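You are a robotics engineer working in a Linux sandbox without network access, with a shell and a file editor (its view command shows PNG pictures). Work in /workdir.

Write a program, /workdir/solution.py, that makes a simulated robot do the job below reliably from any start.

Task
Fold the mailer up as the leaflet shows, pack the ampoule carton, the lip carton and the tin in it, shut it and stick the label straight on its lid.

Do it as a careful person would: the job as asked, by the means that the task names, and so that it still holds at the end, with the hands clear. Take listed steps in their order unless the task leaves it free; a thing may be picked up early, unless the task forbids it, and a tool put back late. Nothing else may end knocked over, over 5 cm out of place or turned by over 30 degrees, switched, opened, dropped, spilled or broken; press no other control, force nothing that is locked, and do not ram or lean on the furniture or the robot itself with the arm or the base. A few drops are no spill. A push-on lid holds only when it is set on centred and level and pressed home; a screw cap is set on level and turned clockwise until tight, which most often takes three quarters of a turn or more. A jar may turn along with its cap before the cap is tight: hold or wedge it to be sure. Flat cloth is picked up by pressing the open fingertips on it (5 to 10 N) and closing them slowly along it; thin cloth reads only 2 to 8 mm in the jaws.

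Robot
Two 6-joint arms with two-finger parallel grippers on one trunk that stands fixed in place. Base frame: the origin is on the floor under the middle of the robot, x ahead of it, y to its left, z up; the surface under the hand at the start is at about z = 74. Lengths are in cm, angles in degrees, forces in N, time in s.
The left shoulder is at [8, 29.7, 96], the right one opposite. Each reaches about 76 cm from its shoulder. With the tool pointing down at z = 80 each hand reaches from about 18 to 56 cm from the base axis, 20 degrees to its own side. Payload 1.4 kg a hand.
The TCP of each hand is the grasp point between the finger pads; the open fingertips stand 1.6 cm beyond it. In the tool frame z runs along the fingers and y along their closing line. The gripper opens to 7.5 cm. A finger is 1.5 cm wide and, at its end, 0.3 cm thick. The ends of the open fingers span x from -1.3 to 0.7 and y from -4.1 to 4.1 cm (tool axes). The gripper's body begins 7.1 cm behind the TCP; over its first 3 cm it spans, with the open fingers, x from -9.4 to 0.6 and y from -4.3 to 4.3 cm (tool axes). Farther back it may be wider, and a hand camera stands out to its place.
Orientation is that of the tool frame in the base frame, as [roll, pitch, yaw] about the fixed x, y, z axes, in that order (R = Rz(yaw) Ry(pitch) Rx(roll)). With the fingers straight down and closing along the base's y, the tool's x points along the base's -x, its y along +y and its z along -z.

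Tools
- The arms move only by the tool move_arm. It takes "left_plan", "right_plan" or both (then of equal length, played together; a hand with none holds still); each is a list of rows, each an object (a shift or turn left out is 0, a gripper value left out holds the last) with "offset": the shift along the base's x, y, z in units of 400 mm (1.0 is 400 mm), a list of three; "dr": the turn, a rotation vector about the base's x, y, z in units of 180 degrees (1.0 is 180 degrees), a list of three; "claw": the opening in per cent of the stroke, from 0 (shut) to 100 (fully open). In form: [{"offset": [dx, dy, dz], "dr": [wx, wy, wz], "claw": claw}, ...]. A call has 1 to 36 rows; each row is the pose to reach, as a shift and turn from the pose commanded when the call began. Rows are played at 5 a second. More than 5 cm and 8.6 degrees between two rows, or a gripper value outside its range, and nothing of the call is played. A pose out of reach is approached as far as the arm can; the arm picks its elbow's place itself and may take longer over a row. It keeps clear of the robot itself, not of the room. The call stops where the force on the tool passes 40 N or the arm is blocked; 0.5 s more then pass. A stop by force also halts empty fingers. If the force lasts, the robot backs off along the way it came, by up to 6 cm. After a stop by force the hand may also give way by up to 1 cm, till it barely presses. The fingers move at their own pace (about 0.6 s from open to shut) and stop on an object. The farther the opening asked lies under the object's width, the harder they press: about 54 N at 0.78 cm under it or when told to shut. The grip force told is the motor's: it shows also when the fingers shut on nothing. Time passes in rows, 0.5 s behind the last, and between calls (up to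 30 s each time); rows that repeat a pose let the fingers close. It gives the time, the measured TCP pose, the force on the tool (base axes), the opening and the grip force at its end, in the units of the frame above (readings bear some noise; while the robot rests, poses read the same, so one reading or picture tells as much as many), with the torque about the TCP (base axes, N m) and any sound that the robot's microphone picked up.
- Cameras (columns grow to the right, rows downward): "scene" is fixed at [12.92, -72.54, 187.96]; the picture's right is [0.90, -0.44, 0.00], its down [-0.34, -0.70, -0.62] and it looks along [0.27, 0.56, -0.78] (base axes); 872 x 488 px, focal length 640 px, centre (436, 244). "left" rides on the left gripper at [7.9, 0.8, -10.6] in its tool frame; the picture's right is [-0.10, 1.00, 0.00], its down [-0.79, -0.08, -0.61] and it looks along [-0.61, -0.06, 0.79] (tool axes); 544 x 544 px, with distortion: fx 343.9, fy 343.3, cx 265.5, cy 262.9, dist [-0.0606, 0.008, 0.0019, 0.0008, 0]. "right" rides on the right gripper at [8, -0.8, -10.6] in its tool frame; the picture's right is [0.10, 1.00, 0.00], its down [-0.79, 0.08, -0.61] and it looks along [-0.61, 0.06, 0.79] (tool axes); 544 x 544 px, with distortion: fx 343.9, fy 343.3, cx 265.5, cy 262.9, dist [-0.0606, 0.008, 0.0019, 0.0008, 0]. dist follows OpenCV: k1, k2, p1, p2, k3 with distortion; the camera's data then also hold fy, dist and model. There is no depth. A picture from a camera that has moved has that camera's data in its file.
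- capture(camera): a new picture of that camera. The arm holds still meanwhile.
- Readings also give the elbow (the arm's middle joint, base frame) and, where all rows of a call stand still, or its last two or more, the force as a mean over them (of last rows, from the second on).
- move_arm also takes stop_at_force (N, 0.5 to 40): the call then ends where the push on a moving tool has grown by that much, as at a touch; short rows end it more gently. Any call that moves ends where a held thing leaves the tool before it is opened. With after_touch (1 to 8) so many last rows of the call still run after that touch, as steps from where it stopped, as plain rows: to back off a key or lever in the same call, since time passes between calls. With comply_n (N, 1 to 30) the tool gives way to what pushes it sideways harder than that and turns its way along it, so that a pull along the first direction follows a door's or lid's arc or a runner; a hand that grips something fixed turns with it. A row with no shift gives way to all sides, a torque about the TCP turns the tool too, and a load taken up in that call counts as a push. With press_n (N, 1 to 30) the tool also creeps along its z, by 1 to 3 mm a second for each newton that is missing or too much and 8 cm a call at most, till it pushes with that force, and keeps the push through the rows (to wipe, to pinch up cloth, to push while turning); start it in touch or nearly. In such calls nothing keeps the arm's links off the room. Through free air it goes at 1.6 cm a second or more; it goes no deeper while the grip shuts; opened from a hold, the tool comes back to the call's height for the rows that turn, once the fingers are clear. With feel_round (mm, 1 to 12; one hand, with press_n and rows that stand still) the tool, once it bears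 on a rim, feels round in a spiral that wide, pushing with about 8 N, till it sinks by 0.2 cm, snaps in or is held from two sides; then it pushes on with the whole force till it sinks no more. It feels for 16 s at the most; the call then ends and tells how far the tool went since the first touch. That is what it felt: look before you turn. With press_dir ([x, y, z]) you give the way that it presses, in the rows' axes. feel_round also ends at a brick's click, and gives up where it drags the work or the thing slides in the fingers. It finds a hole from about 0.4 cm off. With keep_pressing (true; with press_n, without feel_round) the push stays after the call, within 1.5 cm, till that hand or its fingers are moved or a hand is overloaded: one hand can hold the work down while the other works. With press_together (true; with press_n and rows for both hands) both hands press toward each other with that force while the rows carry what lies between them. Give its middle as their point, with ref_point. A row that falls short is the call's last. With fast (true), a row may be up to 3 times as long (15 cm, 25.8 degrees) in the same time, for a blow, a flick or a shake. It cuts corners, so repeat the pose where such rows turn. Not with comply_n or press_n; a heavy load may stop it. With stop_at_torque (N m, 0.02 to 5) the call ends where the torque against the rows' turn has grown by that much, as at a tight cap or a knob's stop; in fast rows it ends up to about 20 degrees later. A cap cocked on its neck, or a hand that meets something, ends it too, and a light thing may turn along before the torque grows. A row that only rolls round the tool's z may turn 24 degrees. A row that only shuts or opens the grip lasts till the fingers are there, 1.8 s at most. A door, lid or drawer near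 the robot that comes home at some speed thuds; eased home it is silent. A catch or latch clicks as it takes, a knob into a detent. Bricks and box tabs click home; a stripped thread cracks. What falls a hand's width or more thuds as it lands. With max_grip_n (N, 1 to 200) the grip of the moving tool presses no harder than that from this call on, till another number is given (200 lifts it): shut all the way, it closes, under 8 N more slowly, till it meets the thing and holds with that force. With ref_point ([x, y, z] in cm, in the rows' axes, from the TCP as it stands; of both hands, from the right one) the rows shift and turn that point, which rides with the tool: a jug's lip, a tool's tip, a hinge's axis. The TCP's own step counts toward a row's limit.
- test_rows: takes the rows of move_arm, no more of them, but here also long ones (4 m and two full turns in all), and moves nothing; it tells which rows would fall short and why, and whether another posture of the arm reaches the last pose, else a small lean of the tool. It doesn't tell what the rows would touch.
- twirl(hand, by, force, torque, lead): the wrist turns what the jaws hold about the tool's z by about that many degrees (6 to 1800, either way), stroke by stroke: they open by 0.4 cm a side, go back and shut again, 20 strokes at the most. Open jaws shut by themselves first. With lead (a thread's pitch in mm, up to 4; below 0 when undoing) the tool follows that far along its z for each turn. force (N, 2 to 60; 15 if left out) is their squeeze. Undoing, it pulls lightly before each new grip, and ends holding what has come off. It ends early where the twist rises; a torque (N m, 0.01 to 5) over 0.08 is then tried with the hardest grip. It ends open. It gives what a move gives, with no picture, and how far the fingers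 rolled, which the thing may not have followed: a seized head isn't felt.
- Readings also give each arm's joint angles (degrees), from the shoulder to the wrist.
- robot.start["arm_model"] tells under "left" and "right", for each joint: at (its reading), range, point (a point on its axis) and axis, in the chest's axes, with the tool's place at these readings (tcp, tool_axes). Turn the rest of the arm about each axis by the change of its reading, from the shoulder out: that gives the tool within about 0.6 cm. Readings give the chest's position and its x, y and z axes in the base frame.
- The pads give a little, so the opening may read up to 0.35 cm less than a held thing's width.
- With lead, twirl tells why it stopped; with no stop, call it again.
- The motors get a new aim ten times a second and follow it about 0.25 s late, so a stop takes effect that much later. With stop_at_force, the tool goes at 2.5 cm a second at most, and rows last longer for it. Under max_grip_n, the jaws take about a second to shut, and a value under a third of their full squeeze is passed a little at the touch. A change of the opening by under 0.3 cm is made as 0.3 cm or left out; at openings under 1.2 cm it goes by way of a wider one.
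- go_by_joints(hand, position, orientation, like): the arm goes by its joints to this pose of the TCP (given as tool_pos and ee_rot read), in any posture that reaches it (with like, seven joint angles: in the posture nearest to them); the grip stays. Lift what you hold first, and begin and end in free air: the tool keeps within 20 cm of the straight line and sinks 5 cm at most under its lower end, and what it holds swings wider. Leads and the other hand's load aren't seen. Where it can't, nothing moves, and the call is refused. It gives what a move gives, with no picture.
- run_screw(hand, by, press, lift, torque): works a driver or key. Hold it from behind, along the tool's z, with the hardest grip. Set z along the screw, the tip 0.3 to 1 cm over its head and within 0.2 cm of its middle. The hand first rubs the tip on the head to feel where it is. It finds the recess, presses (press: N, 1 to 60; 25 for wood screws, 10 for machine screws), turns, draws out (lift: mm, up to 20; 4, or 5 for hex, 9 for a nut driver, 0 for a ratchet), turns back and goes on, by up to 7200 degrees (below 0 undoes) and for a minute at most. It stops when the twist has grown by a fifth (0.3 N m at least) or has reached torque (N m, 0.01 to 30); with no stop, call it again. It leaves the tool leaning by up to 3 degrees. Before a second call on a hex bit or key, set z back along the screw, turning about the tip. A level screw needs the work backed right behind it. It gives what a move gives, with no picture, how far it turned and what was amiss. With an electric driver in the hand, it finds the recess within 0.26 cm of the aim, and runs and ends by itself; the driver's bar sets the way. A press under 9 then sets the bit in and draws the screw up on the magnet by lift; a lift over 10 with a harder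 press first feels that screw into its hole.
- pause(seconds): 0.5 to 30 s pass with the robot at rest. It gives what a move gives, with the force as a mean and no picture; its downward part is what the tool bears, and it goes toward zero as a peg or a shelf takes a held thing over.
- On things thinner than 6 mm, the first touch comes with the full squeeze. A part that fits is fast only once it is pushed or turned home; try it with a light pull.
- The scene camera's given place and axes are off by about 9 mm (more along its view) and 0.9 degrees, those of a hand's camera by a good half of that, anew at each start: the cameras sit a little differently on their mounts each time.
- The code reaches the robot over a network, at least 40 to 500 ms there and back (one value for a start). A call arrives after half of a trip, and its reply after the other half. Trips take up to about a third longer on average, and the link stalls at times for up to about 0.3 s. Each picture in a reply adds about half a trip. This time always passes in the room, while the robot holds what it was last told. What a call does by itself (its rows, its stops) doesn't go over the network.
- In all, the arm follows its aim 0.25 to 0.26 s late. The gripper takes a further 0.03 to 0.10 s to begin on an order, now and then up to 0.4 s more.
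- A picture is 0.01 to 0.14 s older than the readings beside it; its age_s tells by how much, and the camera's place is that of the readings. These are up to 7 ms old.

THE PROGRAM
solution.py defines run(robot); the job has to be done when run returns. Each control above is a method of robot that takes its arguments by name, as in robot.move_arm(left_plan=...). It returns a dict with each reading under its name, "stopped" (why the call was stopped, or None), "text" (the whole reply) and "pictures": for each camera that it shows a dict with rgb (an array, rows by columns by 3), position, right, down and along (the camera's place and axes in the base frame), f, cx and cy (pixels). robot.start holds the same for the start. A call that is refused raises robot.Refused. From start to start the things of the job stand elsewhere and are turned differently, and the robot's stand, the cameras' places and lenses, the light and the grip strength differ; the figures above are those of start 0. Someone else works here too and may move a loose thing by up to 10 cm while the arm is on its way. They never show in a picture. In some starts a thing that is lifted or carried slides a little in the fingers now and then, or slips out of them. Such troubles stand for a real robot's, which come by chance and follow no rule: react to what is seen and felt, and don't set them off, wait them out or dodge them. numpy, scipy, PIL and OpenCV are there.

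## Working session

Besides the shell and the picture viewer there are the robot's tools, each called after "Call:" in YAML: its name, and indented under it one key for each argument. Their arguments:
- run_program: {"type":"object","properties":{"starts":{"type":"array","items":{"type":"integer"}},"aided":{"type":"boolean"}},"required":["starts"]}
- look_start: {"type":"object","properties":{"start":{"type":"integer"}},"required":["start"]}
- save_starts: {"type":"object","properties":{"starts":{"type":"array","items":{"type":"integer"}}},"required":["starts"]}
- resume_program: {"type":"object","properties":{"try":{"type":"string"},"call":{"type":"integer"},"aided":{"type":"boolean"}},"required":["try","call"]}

Start 0 reads:
time_s: 0.0
left_tool_pos: [29.05, 26.12, 97.82]
left_ee_rot: [-179.6, -1.2, 179.7]
left_ft_force: [0.0, 0.7, 0.2]
left_moment: [0.04, 0.02, 0.0]
left_finger_gap: 7.5
left_grasp_force: 0.1
left_joint angles: [7.7, 2.1, 0.0, 103.0, 76.0, 89.5, 7.5]
left_elbow: [9.02, 29.61, 122.4]
right_tool_pos: [29.58, -40.65, 95.46]
right_ee_rot: [-180.0, -0.3, 179.8]
right_ft_force: [-1.0, 0.6, 0.7]
right_moment: [0.01, 0.0, 0.01]
right_finger_gap: 7.5
right_grasp_force: 0.1
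right_joint angles: [-20.7, 6.5, 0.0, 103.5, 70.2, 90.1, -20.6]
right_elbow: [10.7, -31.8, 122.2]
chest position: [-0.01, 0.0, 96.0]
chest axes: [[1.0, -0.0004, 0.0], [0.0004, 1.0, 0.0], [0.0, 0.0, 1.0]]
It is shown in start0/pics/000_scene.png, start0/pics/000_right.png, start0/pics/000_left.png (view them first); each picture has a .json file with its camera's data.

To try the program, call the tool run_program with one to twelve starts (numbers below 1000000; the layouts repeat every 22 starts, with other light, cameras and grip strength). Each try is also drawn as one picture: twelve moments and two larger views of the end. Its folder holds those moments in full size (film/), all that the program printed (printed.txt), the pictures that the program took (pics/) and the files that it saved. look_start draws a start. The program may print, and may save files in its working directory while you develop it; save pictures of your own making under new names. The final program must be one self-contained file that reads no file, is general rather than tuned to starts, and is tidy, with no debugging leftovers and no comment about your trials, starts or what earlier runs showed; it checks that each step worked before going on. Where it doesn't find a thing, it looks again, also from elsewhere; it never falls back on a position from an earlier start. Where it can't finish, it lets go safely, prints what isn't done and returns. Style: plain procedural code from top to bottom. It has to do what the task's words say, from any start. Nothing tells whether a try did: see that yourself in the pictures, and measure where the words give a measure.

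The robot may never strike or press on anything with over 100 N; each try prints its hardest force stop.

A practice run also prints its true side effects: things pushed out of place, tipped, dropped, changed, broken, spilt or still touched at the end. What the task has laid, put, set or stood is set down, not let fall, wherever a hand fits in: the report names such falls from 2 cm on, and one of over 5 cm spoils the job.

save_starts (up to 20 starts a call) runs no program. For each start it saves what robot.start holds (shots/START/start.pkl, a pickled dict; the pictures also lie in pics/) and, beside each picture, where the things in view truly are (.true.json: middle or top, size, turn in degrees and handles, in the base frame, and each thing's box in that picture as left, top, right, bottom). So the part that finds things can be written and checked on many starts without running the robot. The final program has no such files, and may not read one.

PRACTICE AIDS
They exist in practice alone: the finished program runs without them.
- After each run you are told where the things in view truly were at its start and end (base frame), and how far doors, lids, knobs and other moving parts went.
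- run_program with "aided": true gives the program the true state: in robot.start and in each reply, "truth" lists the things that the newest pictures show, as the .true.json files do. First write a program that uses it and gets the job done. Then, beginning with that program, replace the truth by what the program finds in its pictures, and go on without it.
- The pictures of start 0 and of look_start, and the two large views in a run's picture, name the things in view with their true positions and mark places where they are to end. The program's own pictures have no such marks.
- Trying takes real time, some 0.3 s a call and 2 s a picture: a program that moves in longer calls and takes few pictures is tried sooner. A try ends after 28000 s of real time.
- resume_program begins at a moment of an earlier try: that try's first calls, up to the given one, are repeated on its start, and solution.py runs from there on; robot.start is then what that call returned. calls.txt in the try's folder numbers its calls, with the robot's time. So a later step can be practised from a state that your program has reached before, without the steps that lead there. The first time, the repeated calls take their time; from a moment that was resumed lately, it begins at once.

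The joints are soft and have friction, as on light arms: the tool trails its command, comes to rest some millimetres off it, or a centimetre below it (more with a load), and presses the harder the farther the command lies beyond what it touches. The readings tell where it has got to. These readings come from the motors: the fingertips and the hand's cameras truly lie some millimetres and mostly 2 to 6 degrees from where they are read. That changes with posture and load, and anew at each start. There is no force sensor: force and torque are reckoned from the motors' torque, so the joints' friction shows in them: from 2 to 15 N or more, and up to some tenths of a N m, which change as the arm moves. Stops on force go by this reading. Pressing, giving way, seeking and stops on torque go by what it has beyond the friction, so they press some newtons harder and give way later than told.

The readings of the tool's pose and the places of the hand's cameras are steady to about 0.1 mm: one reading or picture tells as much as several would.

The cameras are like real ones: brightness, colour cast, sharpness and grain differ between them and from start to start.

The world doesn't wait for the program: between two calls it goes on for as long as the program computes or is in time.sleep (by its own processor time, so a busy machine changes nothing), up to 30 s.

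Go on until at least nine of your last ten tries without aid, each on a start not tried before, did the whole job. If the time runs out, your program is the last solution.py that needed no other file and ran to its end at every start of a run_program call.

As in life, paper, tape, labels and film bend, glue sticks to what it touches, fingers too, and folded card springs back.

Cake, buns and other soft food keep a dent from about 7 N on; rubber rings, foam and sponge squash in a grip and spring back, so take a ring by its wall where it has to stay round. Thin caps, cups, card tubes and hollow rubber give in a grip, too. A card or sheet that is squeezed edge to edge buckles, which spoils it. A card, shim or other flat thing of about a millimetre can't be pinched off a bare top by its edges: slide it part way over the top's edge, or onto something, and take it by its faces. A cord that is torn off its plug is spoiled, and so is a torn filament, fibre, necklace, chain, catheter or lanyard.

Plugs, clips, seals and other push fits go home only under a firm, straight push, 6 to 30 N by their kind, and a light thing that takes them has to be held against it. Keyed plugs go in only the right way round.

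```bash
cd /workdir; ls -laR . | head -50; for f in start0/pics/*.json; do echo $f; cat $f; echo; done; nproc; free -g; python3 -c "import numpy, scipy, cv2, PIL; print(numpy.__version__, scipy.__version__, cv2.__version__, PIL.__version__)"; python3 --version
```

```text
.:
total 16
drwxr-xr-x  4 agent agent 4096 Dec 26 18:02 .
drwxr-xr-x 22 root  root  4096 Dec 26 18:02 ..
drwxr-xr-x  2 agent agent 4096 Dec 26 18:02 pics
drwxr-xr-x  3 agent agent 4096 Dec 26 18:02 start0

./pics:
total 8
drwxr-xr-x 2 agent agent 4096 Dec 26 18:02 .
drwxr-xr-x 4 agent agent 4096 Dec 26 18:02 ..

./start0:
total 12
drwxr-xr-x 3 agent agent 4096 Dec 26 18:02 .
drwxr-xr-x 4 agent agent 4096 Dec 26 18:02 ..
drwxr-xr-x 2 agent agent 4096 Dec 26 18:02 pics

./start0/pics:
total 1420
drwxr-xr-x 2 agent agent   4096 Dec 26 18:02 .
drwxr-xr-x 3 agent agent   4096 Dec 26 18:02 ..
-rw-r--r-- 1 agent agent    272 Jan  1  1970 000_left.json
-rw-r--r-- 1 agent agent 459975 Jan  1  1970 000_left.png
-rw-r--r-- 1 agent agent    274 Jan  1  1970 000_right.json
-rw-r--r-- 1 agent agent 356010 Jan  1  1970 000_right.png
-rw-r--r-- 1 agent agent    197 Jan  1  1970 000_scene.json
-rw-r--r-- 1 agent agent 613790 Jan  1  1970 000_scene.png
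start0/pics/000_left.json
{"position": [21.34, 27.04, 108.66], "right": [0.1025, 0.9947, -0.009], "down": [0.7995, -0.077, 0.5958], "along": [0.592, -0.0684, -0.8031], "f": 343.9, "cx": 265.5, "cy": 262.9, "fy": 343.3, "dist": [-0.0606, 0.008, 0.0019, 0.0008, 0], "model": "radial", "age_s": 0.024}
start0/pics/000_right.json
{"position": [21.66, -41.42, 106.14], "right": [-0.0938, 0.9956, -0.0001], "down": [0.7901, 0.0745, 0.6084], "along": [0.6058, 0.057, -0.7936], "f": 343.9, "cx": 265.5, "cy": 262.9, "fy": 343.3, "dist": [-0.0606, 0.008, 0.0019, 0.0008, 0], "model": "radial", "age_s": 0.034}
start0/pics/000_scene.json
{"position": [12.92, -72.54, 187.96], "right": [0.8998, -0.4364, 0.0], "down": [-0.3416, -0.7045, -0.6221], "along": [0.2715, 0.5598, -0.7829], "f": 639.6, "cx": 436.0, "cy": 244.0, "age_s": 0.043}
2
               total        used        free      shared  buff/cache   available
Mem:               3           0           3           0           0           3
Swap:              0           0           0
2.3.5 1.16.1 4.12.0 12.3.0
Python 3.13.15
```

View /workdir/start0/pics/000_scene.png

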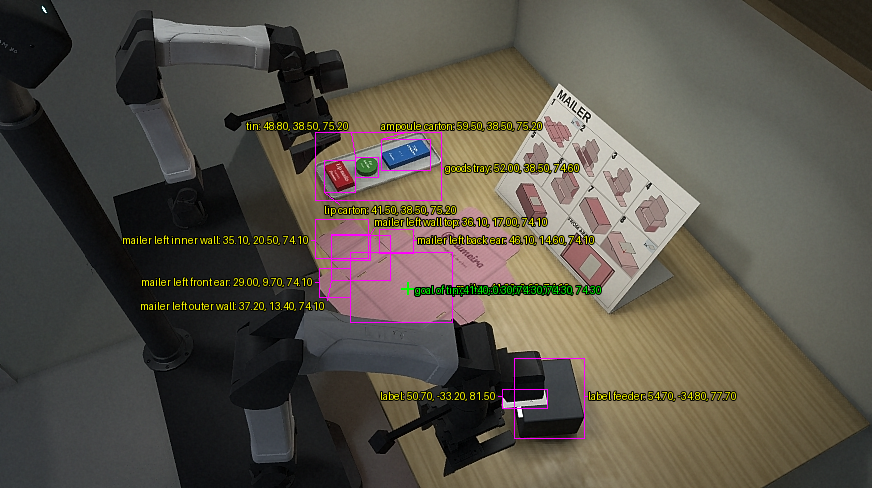

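View /workdir/start0/pics/000_right.png

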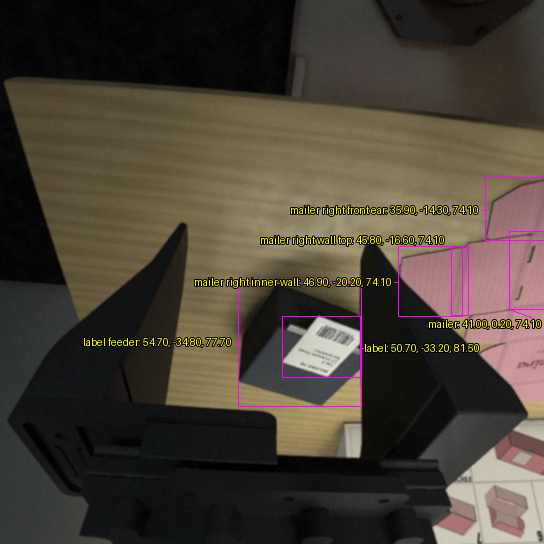

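View /workdir/start0/pics/000_left.png

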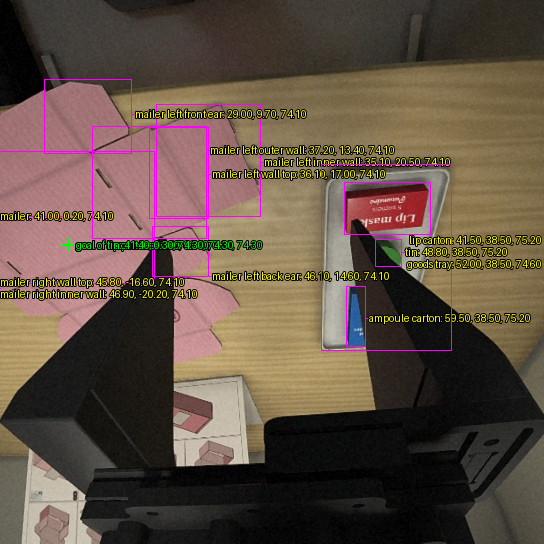

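Call:
save_starts:
  starts: [0,1,2,3,4,5,6,7,8,9,10,11,12,13,14,15,16,17,18,19]

```text
shots/0: start.pkl, pics/000_scene.true.json, pics/000_right.true.json, pics/000_left.true.json
shots/1: start.pkl, pics/000_scene.true.json, pics/000_right.true.json, pics/000_left.true.json
shots/2: start.pkl, pics/000_scene.true.json, pics/000_right.true.json, pics/000_left.true.json
shots/3: start.pkl, pics/000_scene.true.json, pics/000_right.true.json, pics/000_left.true.json
shots/4: start.pkl, pics/000_scene.true.json, pics/000_right.true.json, pics/000_left.true.json
shots/5: start.pkl, pics/000_scene.true.json, pics/000_right.true.json, pics/000_left.true.json
shots/6: start.pkl, pics/000_scene.true.json, pics/000_right.true.json, pics/000_left.true.json
shots/7: start.pkl, pics/000_scene.true.json, pics/000_right.true.json, pics/000_left.true.json
shots/8: start.pkl, pics/000_scene.true.json, pics/000_right.true.json, pics/000_left.true.json
shots/9: start.pkl, pics/000_scene.true.json, pics/000_right.true.json, pics/000_left.true.json
shots/10: start.pkl, pics/000_scene.true.json, pics/000_right.true.json, pics/000_left.true.json
shots/11: start.pkl, pics/000_scene.true.json, pics/000_right.true.json, pics/000_left.true.json
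shots/12: start.pkl, pics/000_scene.true.json, pics/000_right.true.json, pics/000_left.true.json
shots/13: start.pkl, pics/000_scene.true.json, pics/000_right.true.json, pics/000_left.true.json
shots/14: start.pkl, pics/000_scene.true.json, pics/000_right.true.json, pics/000_left.true.json
shots/15: start.pkl, pics/000_scene.true.json, pics/000_right.true.json, pics/000_left.true.json
shots/16: start.pkl, pics/000_scene.true.json, pics/000_right.true.json, pics/000_left.true.json
shots/17: start.pkl, pics/000_scene.true.json, pics/000_right.true.json, pics/000_left.true.json
shots/18: start.pkl, pics/000_scene.true.json, pics/000_right.true.json, pics/000_left.true.json
shots/19: start.pkl, pics/000_scene.true.json, pics/000_right.true.json, pics/000_left.true.json
```

Call:
save_starts:
  starts: [20,21]

```text
shots/20: start.pkl, pics/000_scene.true.json, pics/000_right.true.json, pics/000_left.true.json
shots/21: start.pkl, pics/000_scene.true.json, pics/000_right.true.json, pics/000_left.true.json
```

```bash
cd /workdir; ls -R shots/0; cat shots/0/pics/000_scene.true.json; echo; python3 -c "
import pickle
s=pickle.load(open('shots/0/start.pkl','rb'))
for k,v in s.items():
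    if k=='pictures':
        for c,p in v.items(): print(c,{a:(b.shape if hasattr(b,'shape') else b) for a,b in p.items()})
    else: print(k,repr(v))
"
```

```text
shots/0:
pics
start.pkl

shots/0/pics:
000_left.json
000_left.png
000_left.true.json
000_right.json
000_right.png
000_right.true.json
000_scene.json
000_scene.png
000_scene.true.json
{"time_s": 0.0, "things": [{"name": "mailer", "centre": [41.0, 0.2, 74.1], "size": [20.6, 11.3, 0.3], "yaw": -74.0, "tilt": 0, "foot_top_z": [74.0, 74.3], "box": [350, 252, 452, 322]}, {"name": "ampoule carton", "centre": [59.5, 38.5, 75.2], "size": [5.2, 11.5, 1.6], "yaw": -88.0, "tilt": 0, "foot_top_z": [74.4, 76.0], "box": [381, 139, 430, 170]}, {"name": "mailer inside", "top": [41.4, 0.3, 74.3], "size": [16.2, 8.6], "yaw": -74.0}, {"name": "lip carton", "centre": [41.5, 38.5, 75.2], "size": [8.5, 4.6, 1.6], "yaw": -88.0, "tilt": 0, "foot_top_z": [74.4, 76.0], "box": [324, 160, 355, 192]}, {"name": "tin", "centre": [48.8, 38.5, 75.2], "size": [5.6, 5.6, 1.7], "yaw": -90.0, "tilt": 0, "foot_top_z": [74.4, 76.1], "box": [355, 157, 378, 177]}, {"name": "label", "centre": [50.7, -33.2, 81.5], "size": [6.0, 8.0, 0.0], "yaw": -111.0, "tilt": 0, "foot_top_z": [81.4, 81.6], "box": [502, 389, 547, 408]}, {"name": "mailer left inner wall", "centre": [35.1, 20.5, 74.1], "handles": [[34.4, 23.0, 74.1]], "moves": "turns", "axis": [0.96, 0.28, 0.0], "pivot": [36.1, 17.3, 74.1], "now": 0.0, "shut_open": [90.0, 0.0], "box": [315, 219, 368, 258]}, {"name": "mailer left wall top", "centre": [36.1, 17.0, 74.1], "moves": "turns", "axis": [0.96, 0.28, 0.0], "pivot": [36.2, 16.6, 74.1], "now": 0.0, "shut_open": [90.0, 0.0], "box": [331, 234, 370, 260]}, {"name": "mailer left outer wall", "centre": [37.2, 13.4, 74.1], "moves": "turns", "axis": [0.96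, 0.28, 0.0], "pivot": [38.1, 10.1, 74.1], "now": -0.0, "shut_open": [90.0, 0.0], "box": [331, 235, 390, 280]}, {"name": "mailer left front ear", "centre": [29.0, 9.7, 74.1], "handles": [[28.8, 11.7, 74.1]], "moves": "turns", "axis": [0.96, 0.28, 0.0], "pivot": [29.5, 7.2, 74.1], "now": -0.0, "shut_open": [90.0, 0.0], "box": [319, 268, 350, 297]}, {"name": "mailer left back ear", "centre": [46.1, 14.6, 74.1], "handles": [[45.2, 16.4, 74.1]], "moves": "turns", "axis": [0.96, 0.28, 0.0], "pivot": [47.0, 12.3, 74.1], "now": 0.0, "shut_open": [90.0, 0.0], "box": [379, 229, 413, 253]}, {"name": "label feeder", "centre": [54.7, -34.8, 77.7], "size": [12.0, 11.8, 7.5], "yaw": -111.0, "tilt": 0, "foot_top_z": [74.0, 81.5], "box": [514, 358, 584, 438]}, {"name": "mailer right inner wall", "centre": [46.9, -20.2, 74.1], "handles": [[47.6, -22.6, 74.1]], "moves": "turns", "axis": [-0.96, -0.28, 0.0], "pivot": [45.9, -17.0, 74.1], "now": 0.0, "shut_open": [90.0, 0.0]}, {"name": "mailer right front ear", "centre": [35.9, -14.3, 74.1], "handles": [[36.8, -16.1, 74.1]], "moves": "turns", "axis": [-0.96, -0.28, 0.0], "pivot": [35.0, -12.0, 74.1], "now": -0.0, "shut_open": [90.0, 0.0]}, {"name": "goods tray", "centre": [52.0, 38.5, 74.6], "size": [13.0, 30.0, 1.3], "yaw": -90.0, "tilt": 0, "foot_top_z": [74.0, 75.3], "box": [315, 132, 441, 200]}, {"name": "mailer right wall top", "centre": [45.8, -16.6, 74.1], "moves": "turns", "axis": [-0.96, -0.28, 0.0], "pivot": [45.7, -16.3, 74.1], "now": 0.0, "shut_open": [90.0, 0.0]}]}
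stopped None
text 'time_s: 0.0\nleft_tool_pos: [29.05, 26.12, 97.82]\nleft_ee_rot: [-179.6, -1.2, 179.7]\nleft_ft_force: [0.0, 0.7, 0.2]\nleft_moment: [0.04, 0.02, 0.0]\nleft_finger_gap: 7.5\nleft_grasp_force: 0.1\nleft_joint angles: [7.7, 2.1, 0.0, 103.0, 76.0, 89.5, 7.5]\nleft_elbow: [9.02, 29.61, 122.4]\nright_tool_pos: [29.58, -40.65, 95.46]\nright_ee_rot: [-180.0, -0.3, 179.8]\nright_ft_force: [-1.0, 0.6, 0.7]\nright_moment: [0.01, 0.0, 0.01]\nright_finger_gap: 7.5\nright_grasp_force: 0.1\nright_joint angles: [-20.7, 6.5, 0.0, 103.5, 70.2, 90.1, -20.6]\nright_elbow: [10.7, -31.8, 122.2]\nchest position: [-0.01, 0.0, 96.0]\nchest axes: [[1.0, -0.0004, 0.0], [0.0004, 1.0, 0.0], [0.0, 0.0, 1.0]]'
time_s 0.0
left_tool_pos [29.05, 26.12, 97.82]
left_ee_rot [-179.6, -1.2, 179.7]
left_ft_force [0.0, 0.7, 0.2]
left_moment [0.04, 0.02, 0.0]
left_finger_gap 7.5
left_grasp_force 0.1
left_joint angles [7.7, 2.1, 0.0, 103.0, 76.0, 89.5, 7.5]
left_elbow [9.02, 29.61, 122.4]
right_tool_pos [29.58, -40.65, 95.46]
right_ee_rot [-180.0, -0.3, 179.8]
right_ft_force [-1.0, 0.6, 0.7]
right_moment [0.01, 0.0, 0.01]
right_finger_gap 7.5
right_grasp_force 0.1
right_joint angles [-20.7, 6.5, 0.0, 103.5, 70.2, 90.1, -20.6]
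right_elbow [10.7, -31.8, 122.2]
chest position [-0.01, 0.0, 96.0]
chest axes [[1.0, -0.0004, 0.0], [0.0004, 1.0, 0.0], [0.0, 0.0, 1.0]]
scene {'position': (3,), 'right': (3,), 'down': (3,), 'along': (3,), 'f': 639.6, 'cx': 436.0, 'cy': 244.0, 'age_s': 0.043, 'rgb': (488, 872, 3)}
right {'position': (3,), 'right': (3,), 'down': (3,), 'along': (3,), 'f': 343.9, 'cx': 265.5, 'cy': 262.9, 'fy': 343.3, 'dist': (5,), 'model': 'radial', 'age_s': 0.034, 'rgb': (544, 544, 3)}
left {'position': (3,), 'right': (3,), 'down': (3,), 'along': (3,), 'f': 343.9, 'cx': 265.5, 'cy': 262.9, 'fy': 343.3, 'dist': (5,), 'model': 'radial', 'age_s': 0.024, 'rgb': (544, 544, 3)}
arm_model {'left': {'at': [7.7, 2.13, 0.0, 103.03, 76.0, 89.47, 7.46], 'range': [[-148.0, 173.0], [-88.0, 118.0], [0.0, 0.0], [2.0, 175.0], [-88.0, 88.0], [2.0, 178.0], [-118.0, 118.0]], 'point': [[6.0, 30.0, -4.09], [7.98, 29.73, 0.0], [7.98, 29.73, 0.0], [8.96, 29.6, 26.38], [33.94, 26.22, 25.76], [37.71, 25.72, 18.28], [33.72, 26.22, 14.84]], 'axis': [[0.0, 0.0, -1.0], [0.1339, 0.991, 0.0], [0.0, 0.0, 0.0], [0.1339, 0.991, 0.0], [0.1339, 0.991, 0.0], [0.9908, -0.1339, -0.0203], [0.0214, 0.0065, 0.9998]], 'slides': [False, False, False, False, False, False, False], 'tcp': [29.04, 26.15, 1.83], 'tool_axes': [[-0.9998, 0.0041, 0.0214], [0.004, 1.0, -0.0066], [-0.0214, -0.0065, -0.9998]]}, 'right': {'at': [-20.73, 6.53, 0.0, 103.54, 70.2, 90.12, -20.58], 'range': [[-148.0, 173.0], [-88.0, 118.0], [0.0, 0.0], [2.0, 175.0], [-88.0, 88.0], [2.0, 178.0], [-118.0, 118.0]], 'point': [[6.0, -30.0, -4.09], [7.87, -30.71, 0.0], [7.87, -30.71, 0.0], [10.68, -31.77, 26.23], [34.13, -40.64, 23.46], [37.79, -42.03, 16.04], [34.07, -40.63, 12.53]], 'axis': [[0.0, 0.0, 1.0], [0.354, 0.9352, 0.0], [0.0, 0.0, 0.0], [0.354, 0.9352, 0.0], [0.354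, 0.9352, 0.0], [-0.9352, 0.354, 0.0047], [-0.0051, -0.0004, -1.0]], 'slides': [False, False, False, False, False, False, False], 'tcp': [29.61, -40.63, -0.55], 'tool_axes': [[-1.0, 0.0026, 0.0051], [0.0026, 1.0, -0.0004], [-0.0051, -0.0004, -1.0]]}}
```

```bash
cd /workdir; mkdir -p v; python3 -c "
import cv2, numpy as np
ims=[cv2.imread(f'shots/{i}/pics/000_scene.png') for i in range(22)]
for k in range(0,22,6):
    g=ims[k:k+6]
    while len(g)<6: g.append(np.zeros_like(g[0]))
    for j,im in enumerate(g): cv2.putText(im,str(k+j),(10,470),0,1,(0,255,255),2)
    cv2.imwrite(f'v/sc{k}.png',np.vstack([np.hstack(g[i:i+2]) for i in (0,2,4)]))
im=cv2.imread('shots/0/pics/000_scene.png')[70:330,480:710]
cv2.imwrite('v/leaf.png',cv2.resize(im,None,fx=5,fy=5,interpolation=cv2.INTER_CUBIC))
"
python3 - <<'E'
import json
for i in range(22):
    d={}
    for c in ('scene','left','right'):
        for t in json.load(open(f'/workdir/shots/{i}/pics/000_{c}.true.json'))['things']: d[t['name']]=t
    print(i, *[ (n[:8], d[n].get('centre'), d[n].get('size'), d[n].get('yaw')) for n in ('mailer','ampoule carton','lip carton','tin','label','label feeder','goods tray') if n in d], sep='\n    ')
    if i==21: print(sorted(d))
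E
```

```text
0
    ('mailer', [41.0, 0.2, 74.1], [20.6, 11.3, 0.3], -74.0)
    ('ampoule ', [59.5, 38.5, 75.2], [5.2, 11.5, 1.6], -88.0)
    ('lip cart', [41.5, 38.5, 75.2], [8.5, 4.6, 1.6], -88.0)
    ('tin', [48.8, 38.5, 75.2], [5.6, 5.6, 1.7], -90.0)
    ('label', [50.7, -33.2, 81.5], [6.0, 8.0, 0.0], -111.0)
    ('label fe', [54.7, -34.8, 77.7], [12.0, 11.8, 7.5], -111.0)
    ('goods tr', [52.0, 38.5, 74.6], [13.0, 30.0, 1.3], -90.0)
1
    ('mailer', [40.7, -3.7, 74.1], [20.6, 11.3, 0.3], -99.0)
    ('ampoule ', [54.5, 28.5, 75.2], [5.2, 11.5, 1.6], -88.0)
    ('lip cart', [36.5, 28.5, 75.2], [8.5, 4.6, 1.6], -88.0)
    ('tin', [43.8, 28.5, 75.2], [5.6, 5.6, 1.7], -90.0)
    ('label', [47.0, -42.6, 81.5], [6.0, 8.0, 0.0], -90.0)
    ('label fe', [51.3, -42.6, 77.7], [12.0, 11.8, 7.5], -90.0)
    ('goods tr', [47.0, 28.5, 74.6], [13.0, 30.0, 1.3], -90.0)
2
    ('mailer', [33.9, -6.2, 74.1], [20.6, 11.3, 0.3], -92.0)
    ('ampoule ', [49.5, 28.5, 75.2], [5.2, 11.5, 1.6], -88.0)
    ('lip cart', [31.5, 28.5, 75.2], [8.5, 4.6, 1.6], -88.0)
    ('tin', [38.8, 28.5, 75.2], [5.6, 5.6, 1.7], -90.0)
    ('label', [41.7, -43.3, 81.5], [6.0, 8.0, 0.0], -69.0)
3
    ('mailer', [33.4, -3.6, 74.1], [20.6, 11.3, 0.3], -97.0)
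    ('ampoule ', [31.8, 30.9, 75.2], [5.2, 11.5, 1.6], 92.0)
    ('lip cart', [49.8, 31.0, 75.2], [8.5, 4.6, 1.6], 92.0)
    ('tin', [42.5, 31.0, 75.2], [5.6, 5.6, 1.7], 90.0)
    ('label', [41.6, -39.6, 81.5], [6.0, 8.0, 0.0], -84.0)
    ('goods tr', [39.3, 30.9, 74.6], [13.0, 30.0, 1.3], 90.0)
4
    ('mailer', [38.0, 5.7, 74.1], [20.6, 11.3, 0.3], -65.0)
    ('ampoule ', [54.7, 38.7, 75.2], [5.2, 11.5, 1.6], -90.0)
    ('lip cart', [36.8, 39.3, 75.2], [8.5, 4.6, 1.6], -90.0)
    ('tin', [44.1, 39.0, 75.2], [5.6, 5.6, 1.7], -92.0)
    ('label', [47.1, -34.2, 81.5], [6.0, 8.0, 0.0], -70.0)
    ('label fe', [51.2, -32.8, 77.7], [12.0, 11.8, 7.5], -70.0)
    ('goods tr', [47.3, 38.9, 74.6], [13.0, 30.0, 1.3], -92.0)
5
    ('mailer', [44.5, -6.1, 74.1], [20.6, 11.3, 0.3], -65.0)
    ('ampoule ', [59.2, 28.7, 75.2], [5.2, 11.5, 1.6], -88.0)
    ('lip cart', [41.2, 28.7, 75.2], [8.5, 4.6, 1.6], -88.0)
    ('tin', [48.5, 28.7, 75.2], [5.6, 5.6, 1.7], -90.0)
    ('label', [51.3, -42.8, 81.5], [6.0, 8.0, 0.0], -88.0)
    ('label fe', [55.6, -42.6, 77.7], [12.0, 11.8, 7.5], -88.0)
    ('goods tr', [51.7, 28.7, 74.6], [13.0, 30.0, 1.3], -90.0)
6
    ('mailer', [49.0, -19.3, 74.1], [20.6, 11.3, 0.3], -46.0)
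    ('ampoule ', [66.1, 18.6, 75.2], [5.2, 11.5, 1.6], -81.0)
    ('lip cart', [48.3, 16.4, 75.2], [8.5, 4.6, 1.6], -81.0)
    ('tin', [55.5, 17.3, 75.2], [5.6, 5.6, 1.7], -83.0)
    ('label', [56.7, -49.5, 81.5], [6.0, 8.0, 0.0], -88.0)
7
    ('mailer', [46.5, 5.7, 74.1], [20.6, 11.3, 0.3], -103.0)
    ('ampoule ', [59.5, 38.5, 75.2], [5.2, 11.5, 1.6], -88.0)
    ('lip cart', [41.5, 38.5, 75.2], [8.5, 4.6, 1.6], -88.0)
    ('tin', [48.8, 38.5, 75.2], [5.6, 5.6, 1.7], -90.0)
    ('label', [51.3, -34.9, 81.5], [6.0, 8.0, 0.0], -87.0)
    ('label fe', [55.6, -34.6, 77.7], [12.0, 11.8, 7.5], -87.0)
    ('goods tr', [52.0, 38.5, 74.6], [13.0, 30.0, 1.3], -90.0)
8
    ('mailer', [34.8, 1.2, 74.1], [20.6, 11.3, 0.3], -107.0)
    ('ampoule ', [50.0, 38.9, 75.2], [5.2, 11.5, 1.6], -83.0)
    ('lip cart', [32.0, 37.4, 75.2], [8.5, 4.6, 1.6], -83.0)
    ('tin', [39.3, 38.0, 75.2], [5.6, 5.6, 1.7], -85.0)
    ('label', [41.4, -33.4, 81.5], [6.0, 8.0, 0.0], -70.0)
    ('goods tr', [42.5, 38.3, 74.6], [13.0, 30.0, 1.3], -85.0)
9
    ('mailer', [32.8, 0.9, 74.1], [20.6, 11.3, 0.3], -99.0)
    ('ampoule ', [49.1, 32.3, 75.2], [5.2, 11.5, 1.6], -93.0)
    ('lip cart', [31.2, 33.9, 75.2], [8.5, 4.6, 1.6], -93.0)
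    ('tin', [38.4, 33.3, 75.2], [5.6, 5.6, 1.7], -95.0)
    ('label', [42.1, -36.4, 81.5], [6.0, 8.0, 0.0], -92.0)
10
    ('mailer', [41.5, 10.0, 74.1], [20.6, 11.3, 0.3], 138.0)
    ('ampoule ', [49.7, 43.6, 75.2], [5.2, 11.5, 1.6], -85.0)
    ('lip cart', [31.7, 42.7, 75.2], [8.5, 4.6, 1.6], -85.0)
    ('tin', [39.0, 43.0, 75.2], [5.6, 5.6, 1.7], -87.0)
    ('label', [41.8, -27.6, 81.5], [6.0, 8.0, 0.0], -81.0)
    ('label fe', [46.1, -27.0, 77.7], [12.0, 11.8, 7.5], -81.0)
    ('goods tr', [42.2, 43.2, 74.6], [13.0, 30.0, 1.3], -87.0)
11
    ('mailer', [47.5, 4.0, 74.1], [20.6, 11.3, 0.3], 141.0)
    ('ampoule ', [37.2, 31.7, 75.2], [5.2, 11.5, 1.6], 149.0)
    ('lip cart', [46.8, 46.8, 75.2], [8.5, 4.6, 1.6], 149.0)
    ('tin', [42.9, 40.7, 75.2], [5.6, 5.6, 1.7], 147.0)
    ('label', [47.3, -34.1, 81.5], [6.0, 8.0, 0.0], -83.0)
    ('label fe', [51.5, -33.5, 77.7], [12.0, 11.8, 7.5], -83.0)
    ('goods tr', [41.2, 38.0, 74.6], [13.0, 30.0, 1.3], 147.0)
12
    ('mailer', [47.5, 3.6, 74.1], [20.6, 11.3, 0.3], -51.0)
    ('ampoule ', [58.2, 39.4, 75.2], [5.2, 11.5, 1.6], -93.0)
    ('lip cart', [40.3, 41.0, 75.2], [8.5, 4.6, 1.6], -93.0)
    ('tin', [47.6, 40.3, 75.2], [5.6, 5.6, 1.7], -95.0)
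    ('label', [55.8, -28.7, 81.5], [6.0, 8.0, 0.0], -79.0)
13
    ('mailer', [39.2, -7.3, 74.1], [20.6, 11.3, 0.3], -85.0)
    ('ampoule ', [54.1, 29.3, 75.2], [5.2, 11.5, 1.6], -88.0)
    ('lip cart', [36.1, 29.2, 75.2], [8.5, 4.6, 1.6], -88.0)
    ('tin', [43.4, 29.2, 75.2], [5.6, 5.6, 1.7], -90.0)
    ('label', [46.1, -43.4, 81.5], [6.0, 8.0, 0.0], -93.0)
14
    ('mailer', [34.9, -8.5, 74.1], [20.6, 11.3, 0.3], -114.0)
    ('ampoule ', [49.5, 23.5, 75.2], [5.2, 11.5, 1.6], -88.0)
    ('lip cart', [31.5, 23.5, 75.2], [8.5, 4.6, 1.6], -88.0)
    ('tin', [38.8, 23.5, 75.2], [5.6, 5.6, 1.7], -90.0)
    ('label', [42.3, -46.7, 81.5], [6.0, 8.0, 0.0], -100.0)
    ('goods tr', [42.0, 23.5, 74.6], [13.0, 30.0, 1.3], -90.0)
15
    ('mailer', [39.1, -0.8, 74.1], [20.6, 11.3, 0.3], -144.0)
    ('ampoule ', [49.5, 33.5, 75.2], [5.2, 11.5, 1.6], -88.0)
    ('lip cart', [31.5, 33.5, 75.2], [8.5, 4.6, 1.6], -88.0)
    ('tin', [38.8, 33.5, 75.2], [5.6, 5.6, 1.7], -90.0)
    ('label', [41.0, -38.1, 81.5], [6.0, 8.0, 0.0], -79.0)
    ('label fe', [45.2, -37.3, 77.7], [12.0, 11.8, 7.5], -79.0)
    ('goods tr', [42.0, 33.5, 74.6], [13.0, 30.0, 1.3], -90.0)
16
    ('mailer', [41.1, -0.4, 74.1], [20.6, 11.3, 0.3], -86.0)
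    ('ampoule ', [37.7, 33.9, 75.2], [5.2, 11.5, 1.6], 90.0)
    ('lip cart', [55.7, 33.3, 75.2], [8.5, 4.6, 1.6], 90.0)
    ('tin', [48.4, 33.5, 75.2], [5.6, 5.6, 1.7], 88.0)
    ('label', [45.7, -34.3, 81.5], [6.0, 8.0, 0.0], -93.0)
    ('label fe', [50.0, -34.5, 77.7], [12.0, 11.8, 7.5], -93.0)
    ('goods tr', [45.2, 33.6, 74.6], [13.0, 30.0, 1.3], 88.0)
17
    ('mailer', [39.3, -9.8, 74.1], [20.6, 11.3, 0.3], -70.0)
    ('ampoule ', [55.5, 29.3, 75.2], [5.2, 11.5, 1.6], -85.0)
    ('lip cart', [37.5, 28.3, 75.2], [8.5, 4.6, 1.6], -85.0)
    ('tin', [44.8, 28.7, 75.2], [5.6, 5.6, 1.7], -87.0)
    ('label', [47.2, -43.5, 81.5], [6.0, 8.0, 0.0], -115.0)
18
    ('mailer', [38.3, 7.3, 74.1], [20.6, 11.3, 0.3], -58.0)
    ('ampoule ', [36.5, 38.7, 75.2], [5.2, 11.5, 1.6], 100.0)
    ('lip cart', [54.3, 41.3, 75.2], [8.5, 4.6, 1.6], 100.0)
    ('tin', [47.1, 40.2, 75.2], [5.6, 5.6, 1.7], 98.0)
    ('label', [47.0, -36.0, 81.5], [6.0, 8.0, 0.0], -71.0)
    ('label fe', [51.0, -34.6, 77.7], [12.0, 11.8, 7.5], -71.0)
    ('goods tr', [43.9, 39.8, 74.6], [13.0, 30.0, 1.3], 98.0)
19
    ('mailer', [38.8, 5.8, 74.1], [20.6, 11.3, 0.3], -109.0)
    ('ampoule ', [53.5, 42.0, 75.2], [5.2, 11.5, 1.6], -68.0)
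    ('lip cart', [36.5, 35.9, 75.2], [8.5, 4.6, 1.6], -68.0)
    ('tin', [43.4, 38.4, 75.2], [5.6, 5.6, 1.7], -70.0)
    ('label', [46.3, -35.6, 81.5], [6.0, 8.0, 0.0], -87.0)
20
    ('mailer', [47.5, 1.1, 74.1], [20.6, 11.3, 0.3], 9.0)
    ('ampoule ', [54.5, 43.5, 75.2], [5.2, 11.5, 1.6], -88.0)
    ('lip cart', [36.5, 43.5, 75.2], [8.5, 4.6, 1.6], -88.0)
    ('tin', [43.8, 43.5, 75.2], [5.6, 5.6, 1.7], -90.0)
    ('label', [45.9, -29.1, 81.5], [6.0, 8.0, 0.0], -95.0)
    ('goods tr', [47.0, 43.5, 74.6], [13.0, 30.0, 1.3], -90.0)
21
    ('mailer', [47.3, 1.8, 74.1], [20.6, 11.3, 0.3], -95.0)
    ('ampoule ', [64.5, 38.5, 75.2], [5.2, 11.5, 1.6], -88.0)
    ('lip cart', [46.5, 38.5, 75.2], [8.5, 4.6, 1.6], -88.0)
    ('tin', [53.8, 38.5, 75.2], [5.6, 5.6, 1.7], -90.0)
    ('label', [56.9, -31.7, 81.5], [6.0, 8.0, 0.0], -93.0)
['ampoule carton', 'label', 'lip carton', 'mailer', 'mailer front wall', 'mailer inside', 'mailer left front ear', 'mailer left inner wall', 'mailer left outer wall', 'mailer left wall top', 'mailer right back ear', 'mailer right front ear', 'mailer right inner wall', 'mailer right outer wall', 'mailer right wall top', 'tin']
```

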